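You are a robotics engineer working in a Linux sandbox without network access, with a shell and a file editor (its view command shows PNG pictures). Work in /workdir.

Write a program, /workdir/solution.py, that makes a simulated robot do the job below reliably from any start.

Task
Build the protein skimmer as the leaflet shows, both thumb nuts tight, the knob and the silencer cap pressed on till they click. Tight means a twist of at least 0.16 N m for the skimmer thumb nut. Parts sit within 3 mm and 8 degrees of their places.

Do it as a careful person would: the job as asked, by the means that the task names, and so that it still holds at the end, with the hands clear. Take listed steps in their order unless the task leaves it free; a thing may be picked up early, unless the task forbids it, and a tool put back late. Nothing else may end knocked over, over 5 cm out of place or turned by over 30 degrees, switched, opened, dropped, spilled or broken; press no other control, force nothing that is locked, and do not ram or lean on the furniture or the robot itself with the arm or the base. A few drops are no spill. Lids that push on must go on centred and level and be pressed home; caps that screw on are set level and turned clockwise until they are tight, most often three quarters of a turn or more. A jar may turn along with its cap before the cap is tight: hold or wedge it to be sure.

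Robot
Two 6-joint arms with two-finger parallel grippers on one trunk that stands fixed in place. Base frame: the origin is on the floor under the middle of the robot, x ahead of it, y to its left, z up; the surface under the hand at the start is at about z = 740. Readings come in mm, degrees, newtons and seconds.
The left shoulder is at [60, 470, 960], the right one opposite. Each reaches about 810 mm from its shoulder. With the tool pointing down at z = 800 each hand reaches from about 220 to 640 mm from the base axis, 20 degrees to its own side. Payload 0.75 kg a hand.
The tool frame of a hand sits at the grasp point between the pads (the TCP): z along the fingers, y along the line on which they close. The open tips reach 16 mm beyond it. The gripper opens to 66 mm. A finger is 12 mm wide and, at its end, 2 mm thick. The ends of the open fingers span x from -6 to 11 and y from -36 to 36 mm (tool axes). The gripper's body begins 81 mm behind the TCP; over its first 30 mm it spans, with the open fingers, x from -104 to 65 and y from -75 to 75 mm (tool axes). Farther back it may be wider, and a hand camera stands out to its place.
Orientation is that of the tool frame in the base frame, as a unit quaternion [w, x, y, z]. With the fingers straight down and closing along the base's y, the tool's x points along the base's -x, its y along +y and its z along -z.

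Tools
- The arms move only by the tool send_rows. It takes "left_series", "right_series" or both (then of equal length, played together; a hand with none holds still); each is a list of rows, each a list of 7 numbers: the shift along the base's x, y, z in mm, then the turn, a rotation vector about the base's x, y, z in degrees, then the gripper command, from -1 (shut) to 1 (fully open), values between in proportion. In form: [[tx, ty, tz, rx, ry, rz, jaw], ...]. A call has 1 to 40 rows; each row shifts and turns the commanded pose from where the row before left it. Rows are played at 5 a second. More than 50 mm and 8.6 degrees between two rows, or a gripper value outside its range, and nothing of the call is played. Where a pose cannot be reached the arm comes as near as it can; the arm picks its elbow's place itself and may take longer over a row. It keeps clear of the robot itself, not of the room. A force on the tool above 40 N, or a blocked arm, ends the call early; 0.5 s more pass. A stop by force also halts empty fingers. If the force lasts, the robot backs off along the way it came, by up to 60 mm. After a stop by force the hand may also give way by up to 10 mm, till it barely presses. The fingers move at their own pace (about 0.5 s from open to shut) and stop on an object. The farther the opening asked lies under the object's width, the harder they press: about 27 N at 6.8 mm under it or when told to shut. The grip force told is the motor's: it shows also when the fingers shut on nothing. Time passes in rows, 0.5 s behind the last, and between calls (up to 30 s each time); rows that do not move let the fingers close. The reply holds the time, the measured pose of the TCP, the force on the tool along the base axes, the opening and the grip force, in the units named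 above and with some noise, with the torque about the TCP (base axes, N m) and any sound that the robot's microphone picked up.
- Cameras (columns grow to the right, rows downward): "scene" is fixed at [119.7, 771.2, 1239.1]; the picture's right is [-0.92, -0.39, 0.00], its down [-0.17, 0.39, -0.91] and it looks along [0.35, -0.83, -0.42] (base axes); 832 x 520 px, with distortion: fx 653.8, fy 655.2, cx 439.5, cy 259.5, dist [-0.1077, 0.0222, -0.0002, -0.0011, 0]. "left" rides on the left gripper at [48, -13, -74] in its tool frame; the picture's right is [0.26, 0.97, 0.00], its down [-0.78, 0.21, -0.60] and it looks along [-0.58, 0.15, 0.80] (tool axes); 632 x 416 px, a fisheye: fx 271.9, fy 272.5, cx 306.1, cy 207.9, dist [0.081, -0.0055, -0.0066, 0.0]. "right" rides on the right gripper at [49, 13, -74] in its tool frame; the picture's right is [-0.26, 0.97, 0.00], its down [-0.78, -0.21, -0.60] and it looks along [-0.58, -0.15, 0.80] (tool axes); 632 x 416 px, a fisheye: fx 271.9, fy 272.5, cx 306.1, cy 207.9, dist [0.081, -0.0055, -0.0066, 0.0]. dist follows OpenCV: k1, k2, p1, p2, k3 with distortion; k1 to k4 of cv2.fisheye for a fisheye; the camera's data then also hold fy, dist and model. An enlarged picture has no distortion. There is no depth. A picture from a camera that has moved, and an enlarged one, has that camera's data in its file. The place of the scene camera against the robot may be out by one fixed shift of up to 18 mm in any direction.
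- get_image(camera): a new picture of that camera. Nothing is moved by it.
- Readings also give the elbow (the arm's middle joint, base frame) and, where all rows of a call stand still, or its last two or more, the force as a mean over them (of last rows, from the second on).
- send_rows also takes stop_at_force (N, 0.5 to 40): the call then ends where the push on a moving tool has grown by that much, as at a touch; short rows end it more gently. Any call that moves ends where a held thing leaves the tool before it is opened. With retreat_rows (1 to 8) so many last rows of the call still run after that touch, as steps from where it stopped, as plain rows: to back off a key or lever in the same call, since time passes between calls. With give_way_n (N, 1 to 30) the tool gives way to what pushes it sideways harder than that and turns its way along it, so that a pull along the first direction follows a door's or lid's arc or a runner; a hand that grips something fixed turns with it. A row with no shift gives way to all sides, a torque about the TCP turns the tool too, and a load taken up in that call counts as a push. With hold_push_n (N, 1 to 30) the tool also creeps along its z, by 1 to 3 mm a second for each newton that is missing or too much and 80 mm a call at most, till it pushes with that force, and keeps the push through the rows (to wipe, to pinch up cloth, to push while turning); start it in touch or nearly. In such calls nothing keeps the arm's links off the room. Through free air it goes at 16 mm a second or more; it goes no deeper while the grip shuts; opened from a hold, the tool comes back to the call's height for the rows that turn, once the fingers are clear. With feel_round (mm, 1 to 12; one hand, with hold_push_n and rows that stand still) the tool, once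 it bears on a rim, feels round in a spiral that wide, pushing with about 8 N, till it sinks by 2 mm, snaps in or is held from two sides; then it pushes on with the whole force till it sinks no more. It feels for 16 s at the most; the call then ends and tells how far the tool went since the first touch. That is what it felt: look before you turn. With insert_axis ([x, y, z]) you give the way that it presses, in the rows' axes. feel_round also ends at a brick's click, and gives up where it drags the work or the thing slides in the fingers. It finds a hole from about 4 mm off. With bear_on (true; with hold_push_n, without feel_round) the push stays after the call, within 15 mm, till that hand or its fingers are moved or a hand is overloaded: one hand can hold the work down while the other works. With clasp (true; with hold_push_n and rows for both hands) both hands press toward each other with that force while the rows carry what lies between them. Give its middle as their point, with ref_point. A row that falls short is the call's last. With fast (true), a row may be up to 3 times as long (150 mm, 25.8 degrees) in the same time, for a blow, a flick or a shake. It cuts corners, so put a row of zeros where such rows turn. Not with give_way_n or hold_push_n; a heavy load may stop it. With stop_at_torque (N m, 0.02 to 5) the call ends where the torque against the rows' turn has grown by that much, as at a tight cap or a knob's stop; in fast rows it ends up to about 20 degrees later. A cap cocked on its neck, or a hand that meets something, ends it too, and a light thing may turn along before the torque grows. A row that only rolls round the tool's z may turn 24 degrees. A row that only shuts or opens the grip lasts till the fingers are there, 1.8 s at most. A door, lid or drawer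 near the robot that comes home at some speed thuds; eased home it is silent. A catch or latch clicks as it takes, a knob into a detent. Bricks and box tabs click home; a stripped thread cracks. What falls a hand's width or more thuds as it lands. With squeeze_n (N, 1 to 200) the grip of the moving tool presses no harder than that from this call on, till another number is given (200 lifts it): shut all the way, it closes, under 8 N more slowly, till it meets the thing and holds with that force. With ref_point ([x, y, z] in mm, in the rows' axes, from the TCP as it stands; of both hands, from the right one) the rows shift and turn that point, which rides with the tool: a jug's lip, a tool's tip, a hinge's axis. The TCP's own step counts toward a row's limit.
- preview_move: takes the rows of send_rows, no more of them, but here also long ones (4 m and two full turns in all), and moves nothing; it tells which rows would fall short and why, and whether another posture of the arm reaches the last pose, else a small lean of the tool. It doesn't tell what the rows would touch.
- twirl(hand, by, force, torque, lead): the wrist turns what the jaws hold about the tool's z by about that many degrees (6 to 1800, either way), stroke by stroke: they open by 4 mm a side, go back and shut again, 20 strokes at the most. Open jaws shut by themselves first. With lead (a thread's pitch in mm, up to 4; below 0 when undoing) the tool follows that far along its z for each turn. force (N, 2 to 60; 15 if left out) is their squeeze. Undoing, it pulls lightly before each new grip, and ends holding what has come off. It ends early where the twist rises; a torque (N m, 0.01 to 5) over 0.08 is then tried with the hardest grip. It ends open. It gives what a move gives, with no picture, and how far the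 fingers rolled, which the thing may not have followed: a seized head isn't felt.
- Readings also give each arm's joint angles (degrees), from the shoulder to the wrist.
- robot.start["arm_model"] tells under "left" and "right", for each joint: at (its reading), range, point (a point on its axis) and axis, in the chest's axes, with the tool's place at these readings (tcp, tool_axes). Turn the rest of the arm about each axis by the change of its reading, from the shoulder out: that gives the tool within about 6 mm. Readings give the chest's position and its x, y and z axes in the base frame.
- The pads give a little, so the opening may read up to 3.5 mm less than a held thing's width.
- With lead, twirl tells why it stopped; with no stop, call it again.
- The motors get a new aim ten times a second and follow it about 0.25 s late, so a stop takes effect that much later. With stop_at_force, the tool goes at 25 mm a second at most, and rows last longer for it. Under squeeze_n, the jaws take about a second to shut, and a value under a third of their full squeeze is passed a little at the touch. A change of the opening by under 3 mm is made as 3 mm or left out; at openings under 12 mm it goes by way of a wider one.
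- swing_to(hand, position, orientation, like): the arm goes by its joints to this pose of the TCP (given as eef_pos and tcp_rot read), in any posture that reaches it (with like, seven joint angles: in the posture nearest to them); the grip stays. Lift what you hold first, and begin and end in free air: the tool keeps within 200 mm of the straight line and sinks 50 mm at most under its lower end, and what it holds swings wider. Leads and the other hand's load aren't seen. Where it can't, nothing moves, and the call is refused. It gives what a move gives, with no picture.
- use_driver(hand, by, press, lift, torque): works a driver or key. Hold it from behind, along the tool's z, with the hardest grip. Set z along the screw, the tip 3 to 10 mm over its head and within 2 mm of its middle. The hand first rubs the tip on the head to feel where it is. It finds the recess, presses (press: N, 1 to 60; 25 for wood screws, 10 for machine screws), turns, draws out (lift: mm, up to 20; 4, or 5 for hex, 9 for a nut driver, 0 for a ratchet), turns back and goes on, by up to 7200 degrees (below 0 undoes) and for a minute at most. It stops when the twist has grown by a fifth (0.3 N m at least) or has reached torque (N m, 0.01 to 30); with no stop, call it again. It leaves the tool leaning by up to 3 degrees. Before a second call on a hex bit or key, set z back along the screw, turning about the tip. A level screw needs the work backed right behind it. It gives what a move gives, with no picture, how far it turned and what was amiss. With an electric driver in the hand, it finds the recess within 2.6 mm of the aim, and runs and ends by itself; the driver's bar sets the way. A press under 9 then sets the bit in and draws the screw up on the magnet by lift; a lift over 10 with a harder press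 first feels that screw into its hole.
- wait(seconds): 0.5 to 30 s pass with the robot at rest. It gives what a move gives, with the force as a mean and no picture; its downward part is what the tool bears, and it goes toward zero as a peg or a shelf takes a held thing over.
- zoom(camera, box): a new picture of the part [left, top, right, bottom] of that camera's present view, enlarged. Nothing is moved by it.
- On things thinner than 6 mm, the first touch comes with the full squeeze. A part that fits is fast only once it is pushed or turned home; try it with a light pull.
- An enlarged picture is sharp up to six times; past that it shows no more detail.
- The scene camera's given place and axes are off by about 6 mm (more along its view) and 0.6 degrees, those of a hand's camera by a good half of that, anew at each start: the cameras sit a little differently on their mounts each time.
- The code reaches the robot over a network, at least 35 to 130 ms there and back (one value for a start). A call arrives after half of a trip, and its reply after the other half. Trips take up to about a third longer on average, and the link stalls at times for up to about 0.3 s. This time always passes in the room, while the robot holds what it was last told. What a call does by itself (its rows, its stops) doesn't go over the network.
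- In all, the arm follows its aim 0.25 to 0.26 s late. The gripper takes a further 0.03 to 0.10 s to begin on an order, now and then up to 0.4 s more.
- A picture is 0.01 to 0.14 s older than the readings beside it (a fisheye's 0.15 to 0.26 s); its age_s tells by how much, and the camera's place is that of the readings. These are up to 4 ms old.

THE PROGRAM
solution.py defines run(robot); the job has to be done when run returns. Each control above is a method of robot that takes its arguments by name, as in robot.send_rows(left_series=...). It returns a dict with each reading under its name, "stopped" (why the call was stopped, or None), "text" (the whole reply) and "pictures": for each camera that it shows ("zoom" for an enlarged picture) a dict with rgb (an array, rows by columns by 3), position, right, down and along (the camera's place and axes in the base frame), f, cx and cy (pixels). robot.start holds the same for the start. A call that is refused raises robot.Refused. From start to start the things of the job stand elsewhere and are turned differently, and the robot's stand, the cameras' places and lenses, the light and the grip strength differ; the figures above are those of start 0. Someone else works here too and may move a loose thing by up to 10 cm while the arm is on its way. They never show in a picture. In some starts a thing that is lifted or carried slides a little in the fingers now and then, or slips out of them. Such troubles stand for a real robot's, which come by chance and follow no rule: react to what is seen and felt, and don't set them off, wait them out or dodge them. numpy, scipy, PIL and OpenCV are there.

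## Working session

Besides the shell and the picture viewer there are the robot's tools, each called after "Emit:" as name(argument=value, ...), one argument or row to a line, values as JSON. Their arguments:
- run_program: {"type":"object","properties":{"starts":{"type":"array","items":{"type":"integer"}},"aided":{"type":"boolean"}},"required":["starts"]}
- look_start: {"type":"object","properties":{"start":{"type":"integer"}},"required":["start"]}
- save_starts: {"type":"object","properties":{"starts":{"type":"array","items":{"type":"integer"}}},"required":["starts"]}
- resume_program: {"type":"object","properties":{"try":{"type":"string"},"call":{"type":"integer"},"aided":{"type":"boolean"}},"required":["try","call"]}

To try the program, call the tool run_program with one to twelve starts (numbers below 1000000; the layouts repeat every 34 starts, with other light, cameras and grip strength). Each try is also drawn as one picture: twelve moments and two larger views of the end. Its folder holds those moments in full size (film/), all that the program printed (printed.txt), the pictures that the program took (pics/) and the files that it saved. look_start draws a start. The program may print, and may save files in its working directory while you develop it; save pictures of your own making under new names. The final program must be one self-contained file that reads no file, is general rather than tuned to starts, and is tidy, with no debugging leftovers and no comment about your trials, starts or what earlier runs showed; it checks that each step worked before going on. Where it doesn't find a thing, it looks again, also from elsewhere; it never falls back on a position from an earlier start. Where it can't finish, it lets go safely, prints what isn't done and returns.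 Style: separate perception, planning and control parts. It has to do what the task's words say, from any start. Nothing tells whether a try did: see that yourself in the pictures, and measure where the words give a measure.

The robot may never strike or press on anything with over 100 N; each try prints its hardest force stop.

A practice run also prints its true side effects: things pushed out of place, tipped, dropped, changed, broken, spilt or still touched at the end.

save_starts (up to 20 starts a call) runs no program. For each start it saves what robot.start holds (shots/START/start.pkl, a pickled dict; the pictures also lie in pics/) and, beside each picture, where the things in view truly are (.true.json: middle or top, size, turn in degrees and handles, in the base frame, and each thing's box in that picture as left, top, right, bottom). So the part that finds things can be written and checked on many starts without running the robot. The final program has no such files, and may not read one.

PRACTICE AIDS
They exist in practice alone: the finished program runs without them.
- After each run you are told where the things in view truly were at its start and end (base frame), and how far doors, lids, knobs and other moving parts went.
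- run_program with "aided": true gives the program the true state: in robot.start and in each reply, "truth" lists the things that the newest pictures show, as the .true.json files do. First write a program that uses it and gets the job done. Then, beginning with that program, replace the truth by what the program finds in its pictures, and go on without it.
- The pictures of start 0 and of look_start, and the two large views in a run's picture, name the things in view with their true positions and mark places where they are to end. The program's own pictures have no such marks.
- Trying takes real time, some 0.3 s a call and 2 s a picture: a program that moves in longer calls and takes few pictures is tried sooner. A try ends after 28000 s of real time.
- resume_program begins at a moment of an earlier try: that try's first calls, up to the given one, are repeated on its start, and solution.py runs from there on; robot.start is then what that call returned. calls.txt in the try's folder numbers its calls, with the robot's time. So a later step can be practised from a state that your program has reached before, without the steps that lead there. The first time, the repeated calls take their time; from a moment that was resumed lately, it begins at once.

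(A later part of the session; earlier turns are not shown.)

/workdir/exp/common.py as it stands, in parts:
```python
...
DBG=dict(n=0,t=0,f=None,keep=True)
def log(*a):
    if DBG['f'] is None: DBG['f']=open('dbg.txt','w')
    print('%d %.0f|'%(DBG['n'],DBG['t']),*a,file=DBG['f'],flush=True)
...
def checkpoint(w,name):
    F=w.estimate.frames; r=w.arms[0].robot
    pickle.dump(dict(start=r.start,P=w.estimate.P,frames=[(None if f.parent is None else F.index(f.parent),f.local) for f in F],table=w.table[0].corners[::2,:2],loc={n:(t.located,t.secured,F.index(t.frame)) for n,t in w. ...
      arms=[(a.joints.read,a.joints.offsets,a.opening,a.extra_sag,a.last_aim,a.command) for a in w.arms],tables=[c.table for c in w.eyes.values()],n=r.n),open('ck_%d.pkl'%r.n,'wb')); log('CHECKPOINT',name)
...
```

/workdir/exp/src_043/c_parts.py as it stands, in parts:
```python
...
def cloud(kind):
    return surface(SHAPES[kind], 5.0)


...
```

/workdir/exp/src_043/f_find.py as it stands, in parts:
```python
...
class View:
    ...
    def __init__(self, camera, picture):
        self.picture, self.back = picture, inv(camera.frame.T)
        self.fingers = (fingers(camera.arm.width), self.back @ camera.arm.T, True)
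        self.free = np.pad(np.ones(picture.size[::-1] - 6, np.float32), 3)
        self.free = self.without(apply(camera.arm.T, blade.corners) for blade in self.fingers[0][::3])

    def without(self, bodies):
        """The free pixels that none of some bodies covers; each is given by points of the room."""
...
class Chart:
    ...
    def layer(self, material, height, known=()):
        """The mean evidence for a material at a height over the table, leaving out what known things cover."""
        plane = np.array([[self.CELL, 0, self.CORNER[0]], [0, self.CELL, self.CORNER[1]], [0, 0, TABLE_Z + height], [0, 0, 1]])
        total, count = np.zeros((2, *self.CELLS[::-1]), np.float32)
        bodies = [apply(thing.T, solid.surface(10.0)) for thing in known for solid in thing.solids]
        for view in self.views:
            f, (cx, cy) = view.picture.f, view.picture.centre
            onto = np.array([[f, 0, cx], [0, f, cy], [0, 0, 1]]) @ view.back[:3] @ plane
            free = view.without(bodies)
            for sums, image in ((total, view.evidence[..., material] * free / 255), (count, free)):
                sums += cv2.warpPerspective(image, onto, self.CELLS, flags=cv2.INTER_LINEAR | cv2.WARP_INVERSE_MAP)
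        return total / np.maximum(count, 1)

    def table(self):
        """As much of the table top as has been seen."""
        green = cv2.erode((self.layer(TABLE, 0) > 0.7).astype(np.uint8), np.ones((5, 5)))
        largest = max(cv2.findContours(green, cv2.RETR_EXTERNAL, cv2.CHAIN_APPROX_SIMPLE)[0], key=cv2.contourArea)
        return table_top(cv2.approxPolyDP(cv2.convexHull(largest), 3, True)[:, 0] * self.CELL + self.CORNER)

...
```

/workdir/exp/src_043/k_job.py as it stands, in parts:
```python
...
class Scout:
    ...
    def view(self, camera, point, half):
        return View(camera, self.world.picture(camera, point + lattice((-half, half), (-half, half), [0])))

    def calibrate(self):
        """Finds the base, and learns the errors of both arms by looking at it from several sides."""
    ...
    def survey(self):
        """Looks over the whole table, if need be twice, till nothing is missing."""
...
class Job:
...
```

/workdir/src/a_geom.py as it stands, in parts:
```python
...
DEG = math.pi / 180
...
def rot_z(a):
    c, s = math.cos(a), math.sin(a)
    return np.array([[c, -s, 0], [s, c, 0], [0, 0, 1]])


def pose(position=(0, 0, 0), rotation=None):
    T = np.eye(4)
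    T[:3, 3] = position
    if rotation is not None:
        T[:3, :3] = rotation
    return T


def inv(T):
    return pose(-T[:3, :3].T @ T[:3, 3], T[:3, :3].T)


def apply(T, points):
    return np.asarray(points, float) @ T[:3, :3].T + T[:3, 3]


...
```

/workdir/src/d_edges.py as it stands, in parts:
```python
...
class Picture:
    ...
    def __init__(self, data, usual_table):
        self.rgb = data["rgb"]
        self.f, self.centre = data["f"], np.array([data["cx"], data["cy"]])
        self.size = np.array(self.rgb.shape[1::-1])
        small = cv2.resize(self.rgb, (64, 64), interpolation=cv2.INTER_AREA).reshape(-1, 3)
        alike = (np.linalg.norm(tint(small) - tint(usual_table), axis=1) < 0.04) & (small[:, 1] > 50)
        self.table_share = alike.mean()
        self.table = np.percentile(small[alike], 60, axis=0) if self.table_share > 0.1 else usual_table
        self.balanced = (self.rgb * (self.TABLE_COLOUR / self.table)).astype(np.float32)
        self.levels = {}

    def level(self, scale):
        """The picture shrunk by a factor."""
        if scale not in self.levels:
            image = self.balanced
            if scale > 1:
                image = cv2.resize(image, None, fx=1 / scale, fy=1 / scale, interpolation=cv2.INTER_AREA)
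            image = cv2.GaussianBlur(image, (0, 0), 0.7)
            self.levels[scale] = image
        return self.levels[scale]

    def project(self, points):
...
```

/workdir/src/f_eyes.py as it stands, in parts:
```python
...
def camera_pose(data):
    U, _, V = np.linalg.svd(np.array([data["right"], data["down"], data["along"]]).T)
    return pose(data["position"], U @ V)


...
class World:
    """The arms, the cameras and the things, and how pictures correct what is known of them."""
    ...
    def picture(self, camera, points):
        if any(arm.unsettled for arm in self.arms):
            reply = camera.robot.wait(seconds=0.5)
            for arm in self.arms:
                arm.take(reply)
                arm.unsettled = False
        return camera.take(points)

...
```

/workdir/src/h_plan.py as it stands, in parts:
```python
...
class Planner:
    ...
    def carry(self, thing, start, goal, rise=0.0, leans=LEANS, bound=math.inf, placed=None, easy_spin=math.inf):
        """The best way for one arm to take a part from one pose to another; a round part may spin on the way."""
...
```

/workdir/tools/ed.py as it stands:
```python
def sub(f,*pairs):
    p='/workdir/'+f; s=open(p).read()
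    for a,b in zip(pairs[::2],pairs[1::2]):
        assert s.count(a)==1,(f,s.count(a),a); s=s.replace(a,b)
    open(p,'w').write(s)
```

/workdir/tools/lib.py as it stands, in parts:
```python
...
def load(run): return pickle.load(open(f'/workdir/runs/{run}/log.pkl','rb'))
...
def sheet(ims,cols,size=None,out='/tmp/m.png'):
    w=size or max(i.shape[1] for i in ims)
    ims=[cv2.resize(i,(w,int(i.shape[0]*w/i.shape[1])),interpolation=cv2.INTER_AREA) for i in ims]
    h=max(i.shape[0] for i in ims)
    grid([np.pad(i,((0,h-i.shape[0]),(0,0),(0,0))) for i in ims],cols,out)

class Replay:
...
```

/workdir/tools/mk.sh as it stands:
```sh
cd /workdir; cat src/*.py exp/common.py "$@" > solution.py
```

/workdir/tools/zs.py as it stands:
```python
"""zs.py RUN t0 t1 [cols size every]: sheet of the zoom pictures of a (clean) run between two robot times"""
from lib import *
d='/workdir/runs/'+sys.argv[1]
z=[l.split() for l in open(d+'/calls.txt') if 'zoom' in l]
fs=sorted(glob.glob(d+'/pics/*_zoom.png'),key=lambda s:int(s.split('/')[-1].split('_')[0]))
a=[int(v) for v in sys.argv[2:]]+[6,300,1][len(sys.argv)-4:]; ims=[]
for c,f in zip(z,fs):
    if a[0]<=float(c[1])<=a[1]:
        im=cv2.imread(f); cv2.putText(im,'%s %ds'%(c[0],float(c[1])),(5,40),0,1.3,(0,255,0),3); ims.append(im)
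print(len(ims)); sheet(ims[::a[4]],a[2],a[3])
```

View /tmp/m.png

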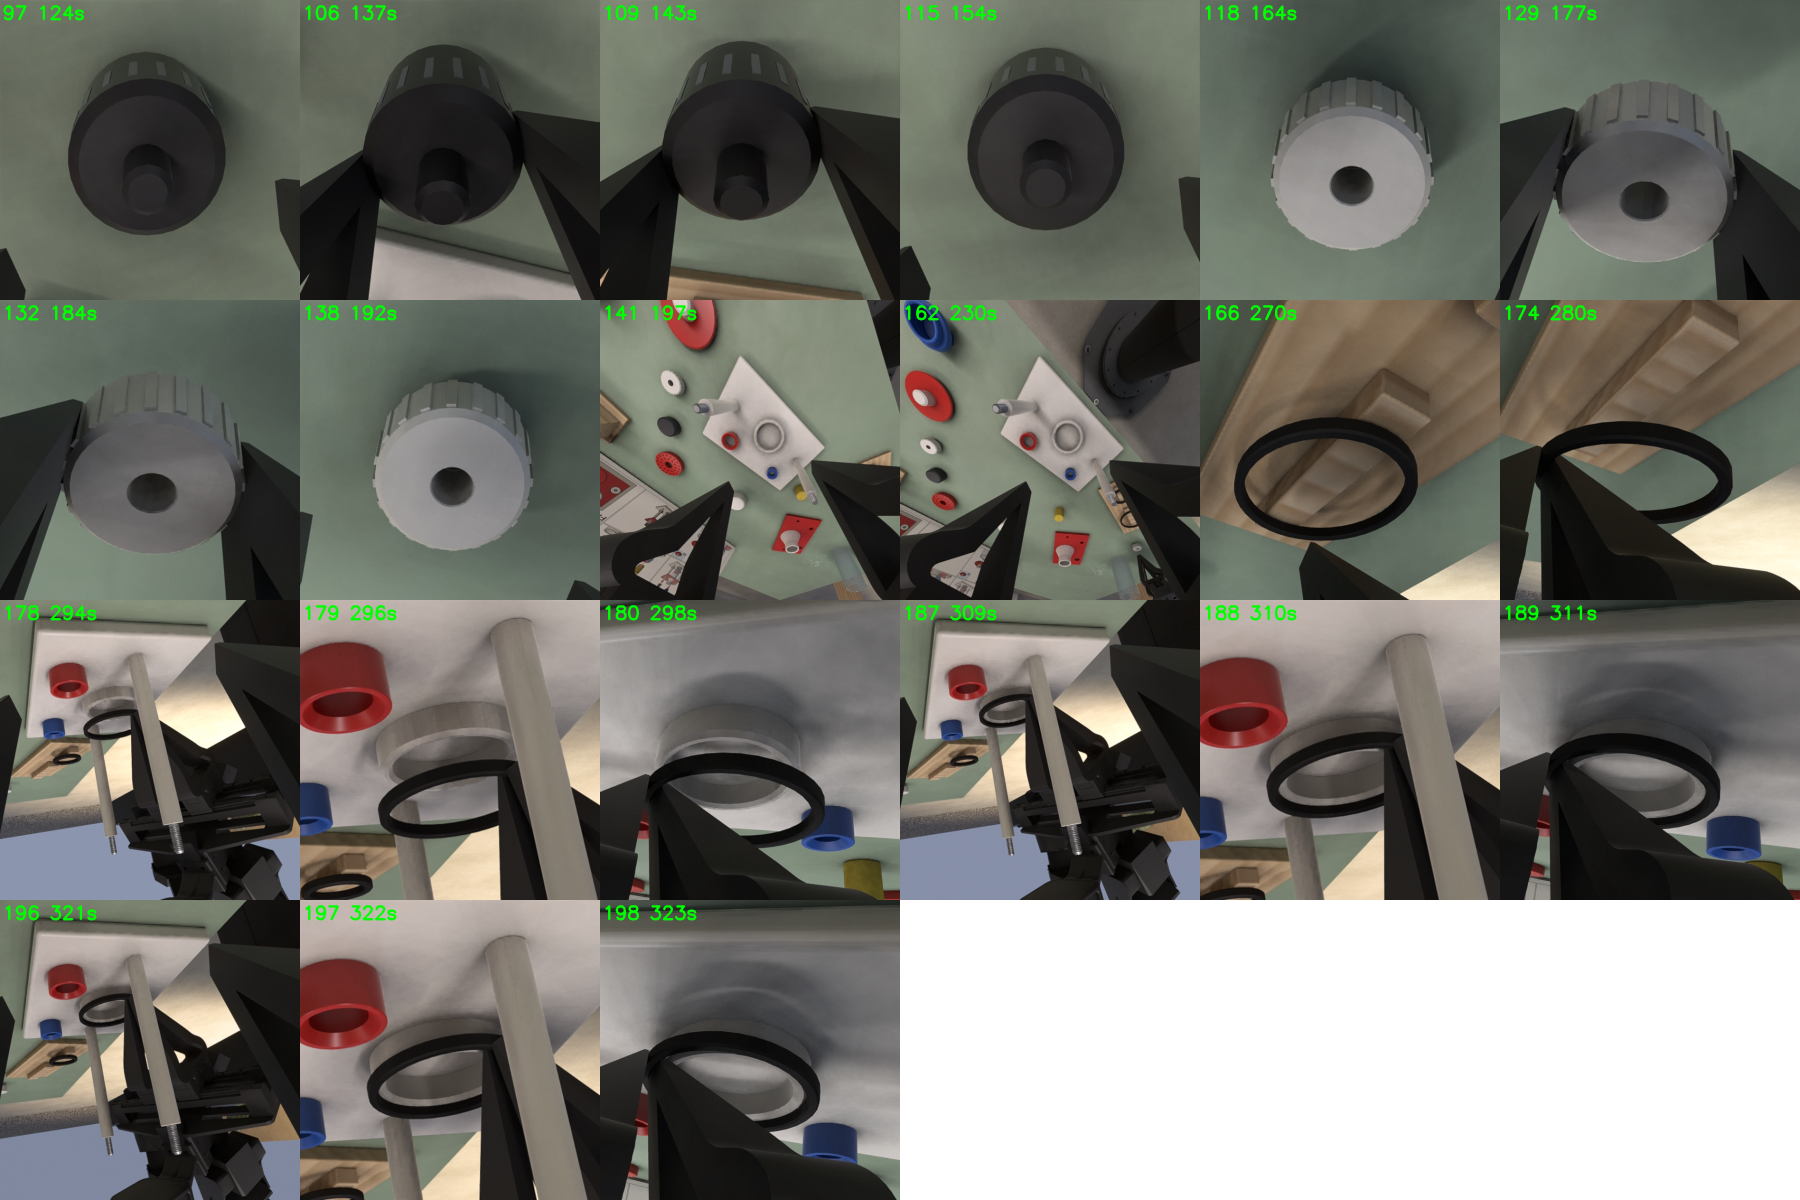

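```bash
cd /workdir && python3 tools/zs.py 043_start27 330 520 6 300; awk '$2>320 && $2<470' runs/043_start27/calls.txt | awk '{printf "%s:%d%s ", $1,$2,substr($4,1,2)} END {print ""}'
```

```text
29
195:320wa 196:321zo 197:322zo 198:323zo 199:325se 200:326se 201:327se 202:328se 203:331se 204:332se 205:334se 206:335wa 207:336zo 208:337zo 209:338zo 210:341se 211:342se 212:343se 213:345se 214:346se 215:348wa 216:348zo 217:349zo 218:350zo 219:353se 220:354se 221:356se 222:357se 223:359se 224:360wa 225:361zo 226:362zo 227:363zo 228:365se 229:367se 230:368wa 231:369zo 232:371zo 233:372zo 234:380se 235:388se 236:391se 237:393se 238:394wa 239:395zo 240:396se 241:397se 242:399se 243:400se 244:401se 245:402se 246:403se 247:404se 248:407se 249:408wa 250:409zo 251:410zo 252:411zo 253:415se 254:417se 255:419se 256:422se 257:428se 258:430wa 259:430zo 260:433zo 261:439se 262:443se 263:445wa 264:445zo 265:448zo 266:449zo 267:452se 268:453se 269:455sw 270:457se 271:458se 272:459se 273:461se 274:462se 275:463se 276:464se 
```

View /tmp/m.png

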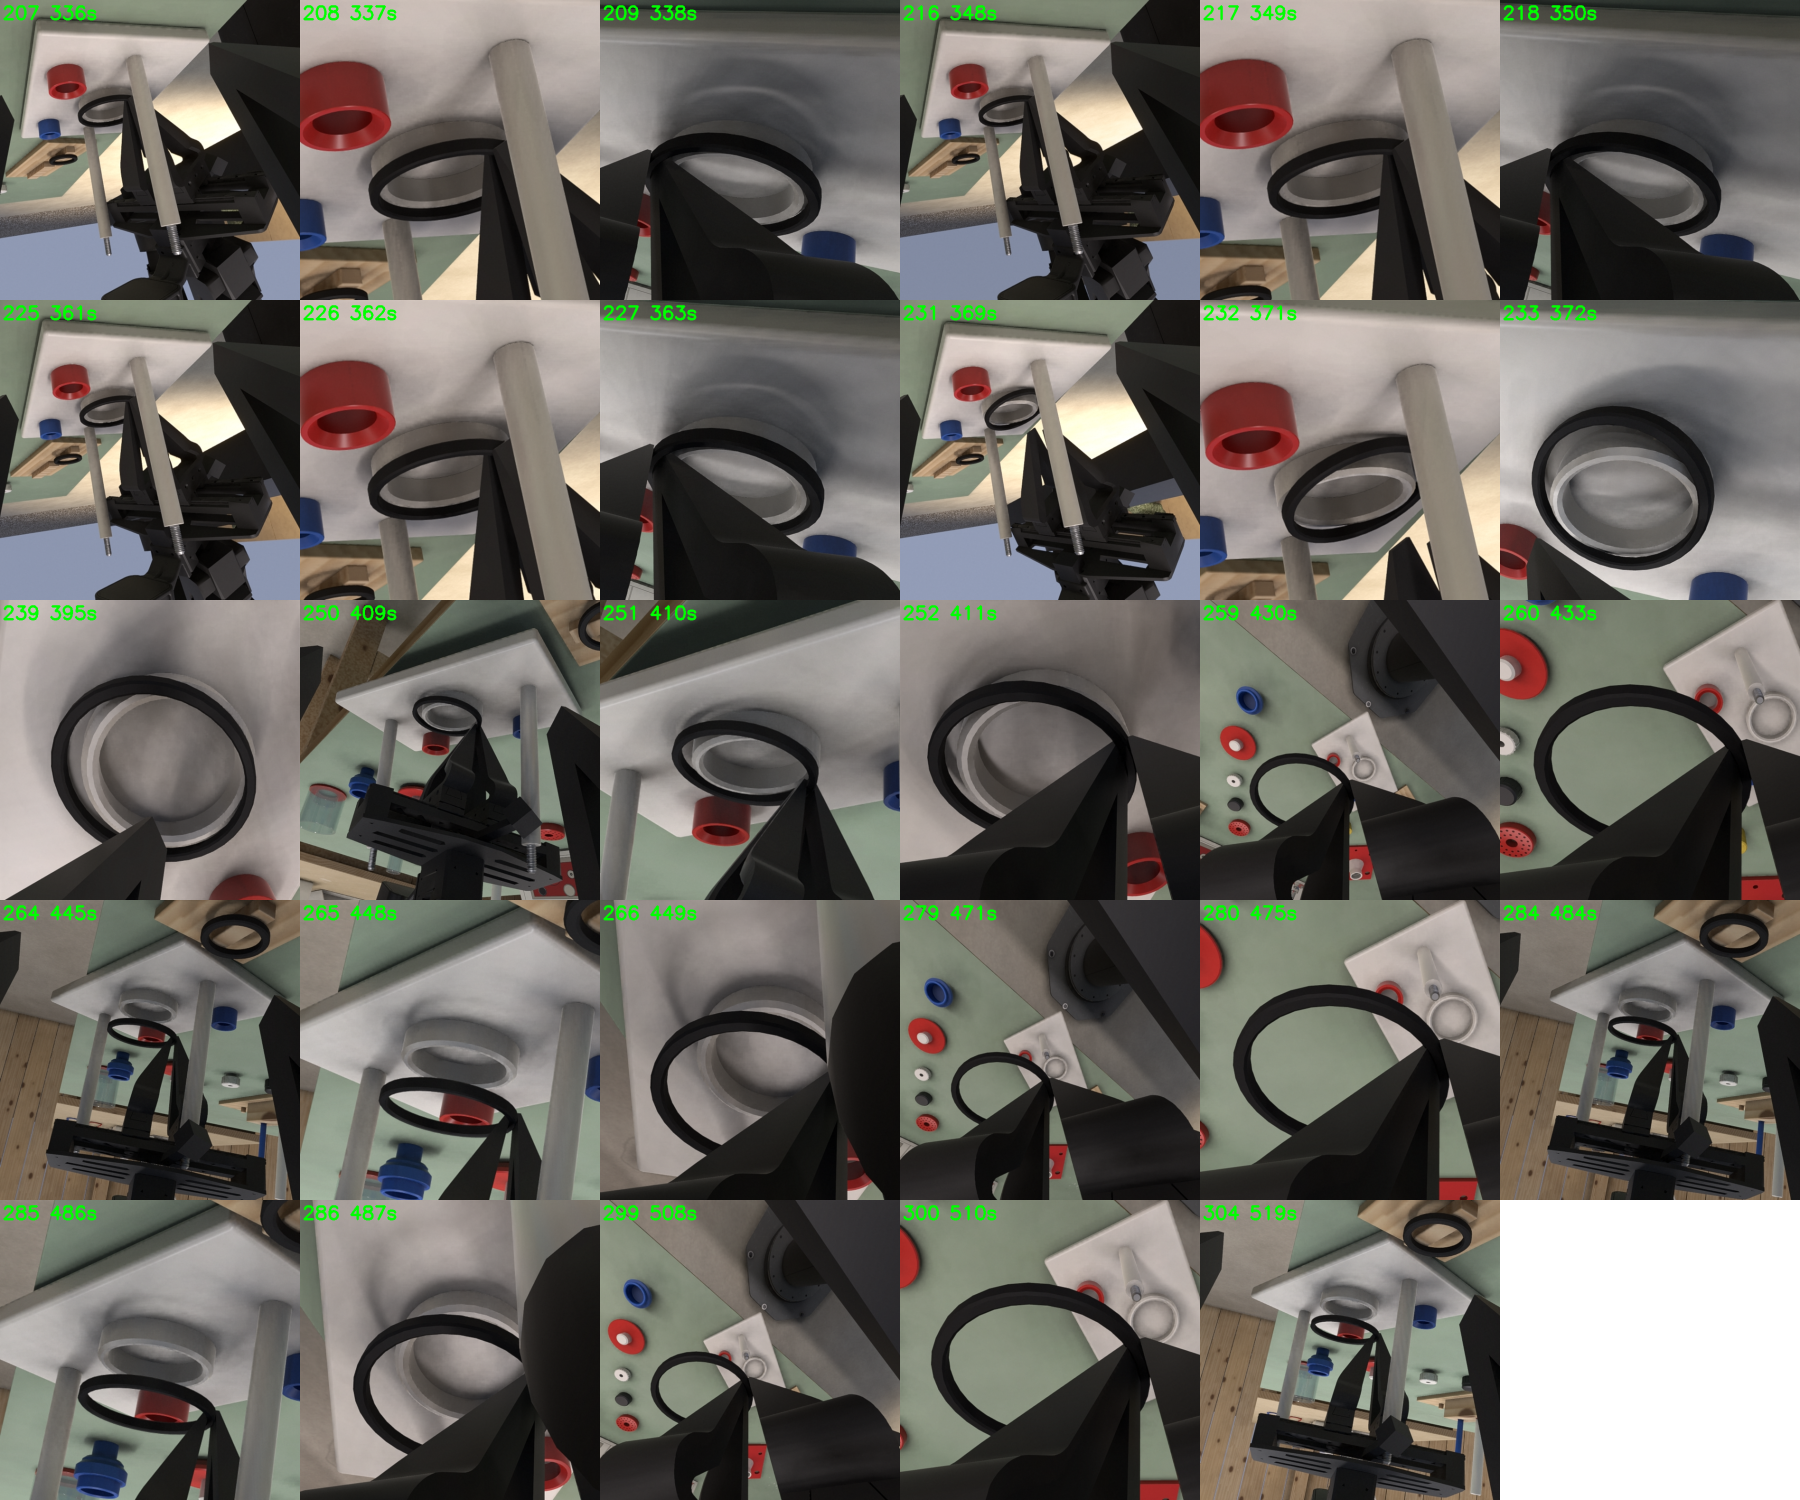

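```bash
cd /workdir
python3 - <<'E'
import sys; sys.path.insert(0,'tools')
from lib import *
import json
d='/workdir/runs/043_start27'
z=[l.split() for l in open(d+'/calls.txt') if 'zoom' in l]
fs=sorted(glob.glob(d+'/pics/*_zoom.png'),key=lambda s:int(s.split('/')[-1].split('_')[0]))
F={int(c[0]):f for c,f in zip(z,fs)}
ims=[]
for n in (231,239,250,252,259,264):
    j=json.load(open(F[n][:-3]+'json')); C=camera_pose(j); im=cv2.imread(F[n])
    B=pose([380,-100,740],rot_z(-90*DEG)); p=apply(inv(C)@B,cloud('base')[::5]); px=p[:,:2]/p[:,2:]*j['f']+[j['cx'],j['cy']]
    for u in px[p[:,2]>5]:
        if abs(u).max()<2000: cv2.circle(im,tuple(int(v) for v in u),1,(0,255,255),-1)
    cv2.putText(im,str(n),(5,40),0,1.3,(0,255,0),3); ims.append(im); print(n,j['position'],j['along'])
sheet(ims,3,600)
E
ls runs/043_start27/film
```

```text
231 [459.7, -336.4, 868.8] [-0.3267, 0.9039, -0.276]
239 [339.6, -46.2, 879.6] [0.4169, -0.48, -0.7719]
250 [228.7, 152.4, 950.9] [0.3834, -0.7551, -0.5319]
252 [379.6, -7.7, 860.6] [-0.0233, -0.6552, -0.7552]
259 [288.8, -193.0, 1109.0] [0.4046, 0.4411, -0.8012]
264 [299.9, 242.9, 885.9] [0.0586, -0.9392, -0.3383]
00_0s.png
01_39s.png
02_63s.png
03_97s.png
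04_137s.png
05_173s.png
06_263s.png
07_326s.png
08_453s.png
09_626s.png
10_694s.png
11_792s.png
```

View /tmp/m.png

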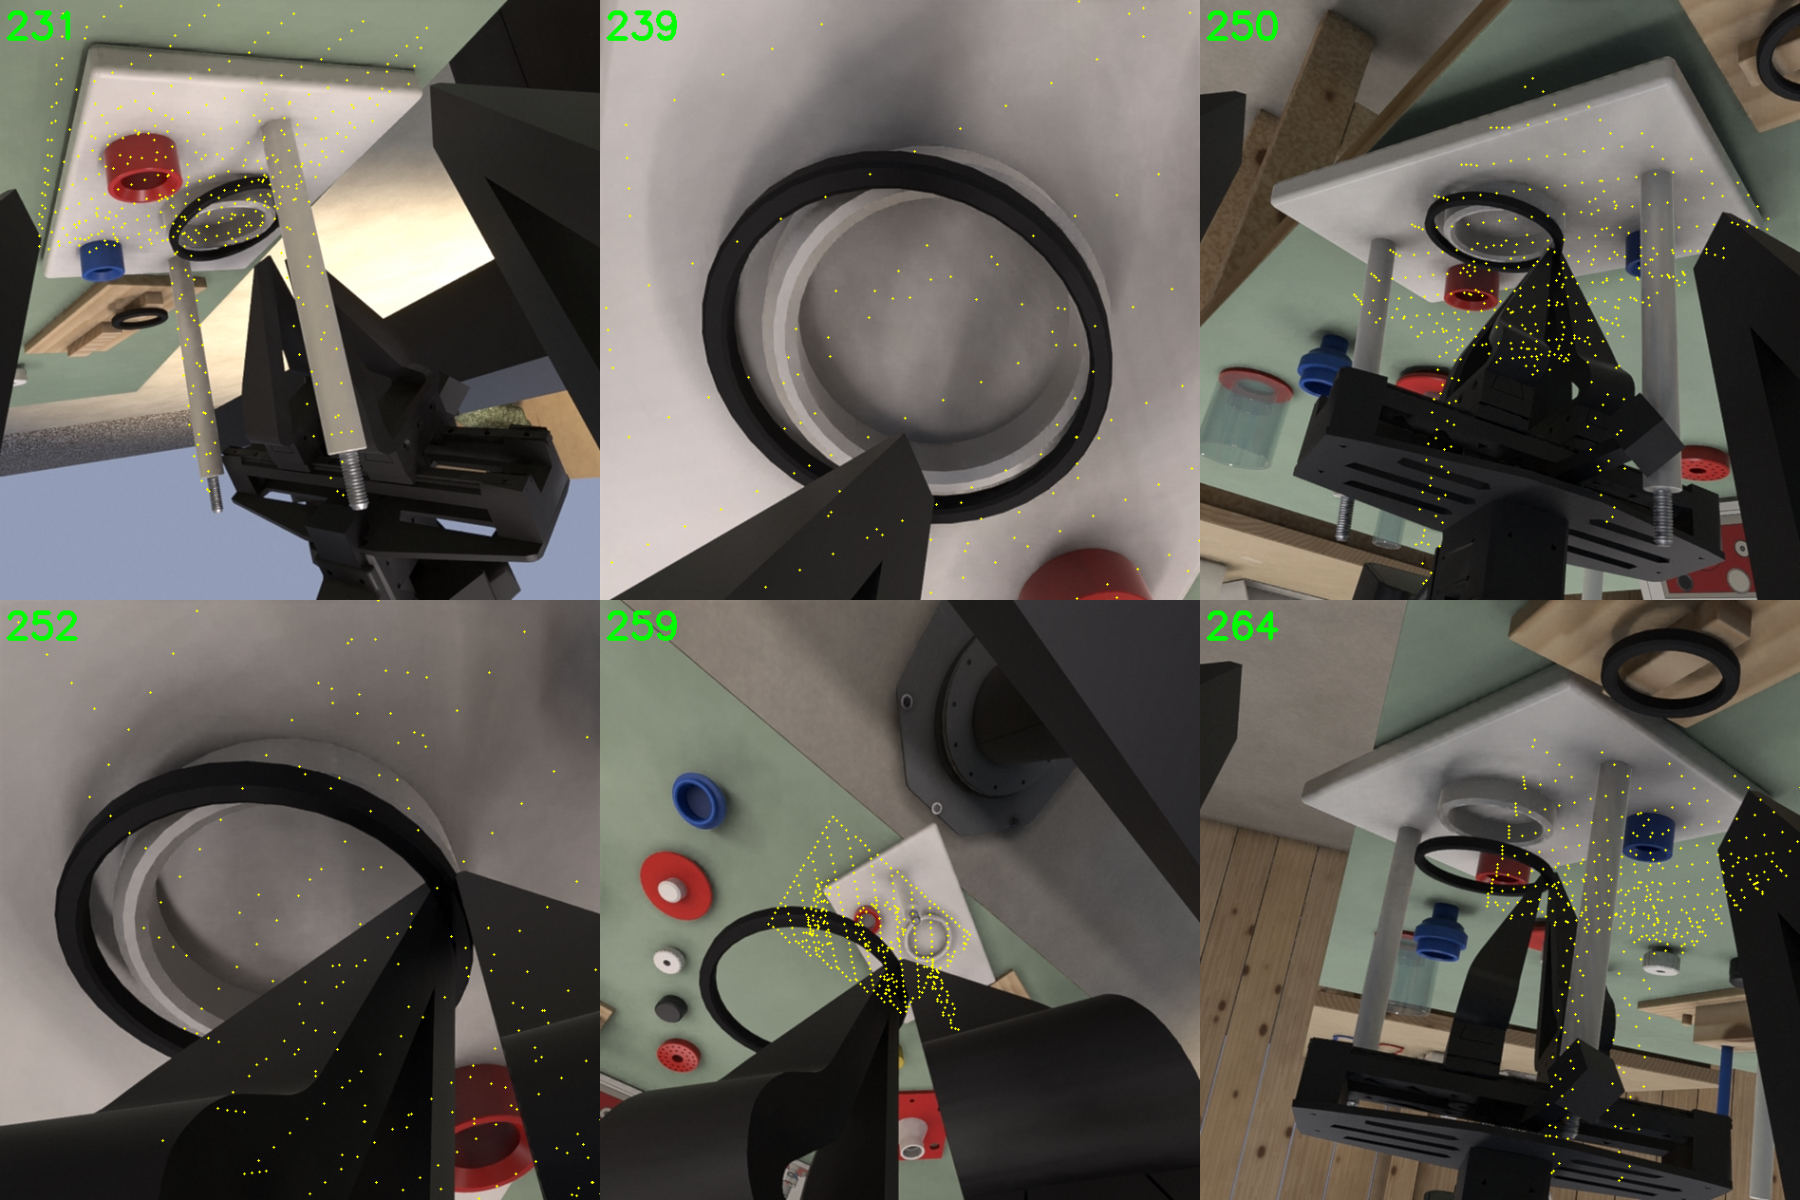

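```bash
cd /workdir
python3 - <<'E'
import sys; sys.path.insert(0,'tools')
from ed import sub
sub('src/d_edges.py','''        self.balanced = (self.rgb * (self.TABLE_COLOUR / self.table)).astype(np.float32)
        self.levels = {}

    def level(self, scale):
        """The picture shrunk by a factor."""
        if scale not in self.levels:
            image = self.balanced
            if scale > 1:
                image = cv2.resize(image, None, fx=1 / scale, fy=1 / scale, interpolation=cv2.INTER_AREA)
            image = cv2.GaussianBlur(image, (0, 0), 0.7)
            self.levels[scale] = image
        return self.levels[scale]
''','''
    @functools.lru_cache(maxsize=12)
    def level(self, scale):
        """The balanced picture shrunk by a factor."""
        image = self.rgb * (self.TABLE_COLOUR / self.table).astype(np.float32)
        if scale > 1:
            image = cv2.resize(image, None, fx=1 / scale, fy=1 / scale, interpolation=cv2.INTER_AREA)
        return cv2.GaussianBlur(image, (0, 0), 0.7)
''')
sub('src/f_find.py','np.ones(picture.size[::-1] - 6, np.float32)','np.ones(picture.size[::-1] - 6, np.uint8)',
'            free = view.without(bodies)\n','            free = view.without(bodies).astype(np.float32)\n')
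E
grep -n "balanced\|\.levels" src/*.py exp/common.py tools/lib.py | grep -v '"""'
cat > exp/survey.py <<'E'
def main(r):
    import resource
    w=World(r); J=Job(w)
    try:
        J.scout.calibrate(); J.scout.survey(); checkpoint(w,'surveyed'); log('TABLE',w.table[0].corners[::2,:2].round().tolist())
        log('ALL DONE', resource.getrusage(resource.RUSAGE_SELF).ru_maxrss//1024,'MB')
    except Trouble as t: log('GAVE UP',t)
E
cat > /tmp/mem.py <<'E'
import sys; sys.path.insert(0,'/workdir/tools')
from lib import *
import resource
def mb(): return resource.getrusage(resource.RUSAGE_SELF).ru_maxrss//1024
r=Replay('045_start27'); DBG['f']=open('/tmp/o.txt','w'); print('loaded',mb())
w=World(r); J=Job(w); t=time.time(); J.scout.calibrate(); print('cal',mb()); J.scout.survey(); print('survey',mb(),time.time()-t)
E
python3 /tmp/mem.py
```

```text
loaded 96Traceback (most recent call last):
  File "/tmp/mem.py", line 6, in <module>
    w=World(r); J=Job(w); t=time.time(); J.scout.calibrate(); print('cal',mb()); J.scout.survey(); print('survey',mb(),time.time()-t)
                                         ~~~~~~~~~~~~~~~~~^^
  File "/workdir/src/k_job.py", line 64, in calibrate
    if len(list(itertools.islice(sightings, 4))) < 2:
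           ~~~~^^^^^^^^^^^^^^^^^^^^^^^^^^^^^^^^
  File "/workdir/src/k_job.py", line 63, in <genexpr>
    and self.world.look(self.world.eyes[arm], base, least=0.4))
        ~~~~~~~~~~~~~~~^^^^^^^^^^^^^^^^^^^^^^^^^^^^^^^^^^^^^^^
  File "/workdir/src/f_eyes.py", line 172, in look
    picture, seen = self.picture(camera, around), []
                    ~~~~~~~~~~~~^^^^^^^^^^^^^^^^
  File "/workdir/src/f_eyes.py", line 162, in picture
    reply = camera.robot.wait(seconds=0.5)
  File "/workdir/tools/lib.py", line 19, in f
    s.k+=1; e=s.L[s.k]; assert e['call']==name,(s.k,name,e['call']); return dict(e['rep'],pictures={c:rgb(p) for c,p in e['rep']['pictures'].items()})
                               ^^^^^^^^^^^^^^^
AssertionError: (34, 'wait', 'send_rows')
```

```bash
cd /workdir && sh tools/mk.sh exp/survey.py && python3 -c "compile(open('solution.py').read(),'s','exec')"
```

```text
(no output)
```

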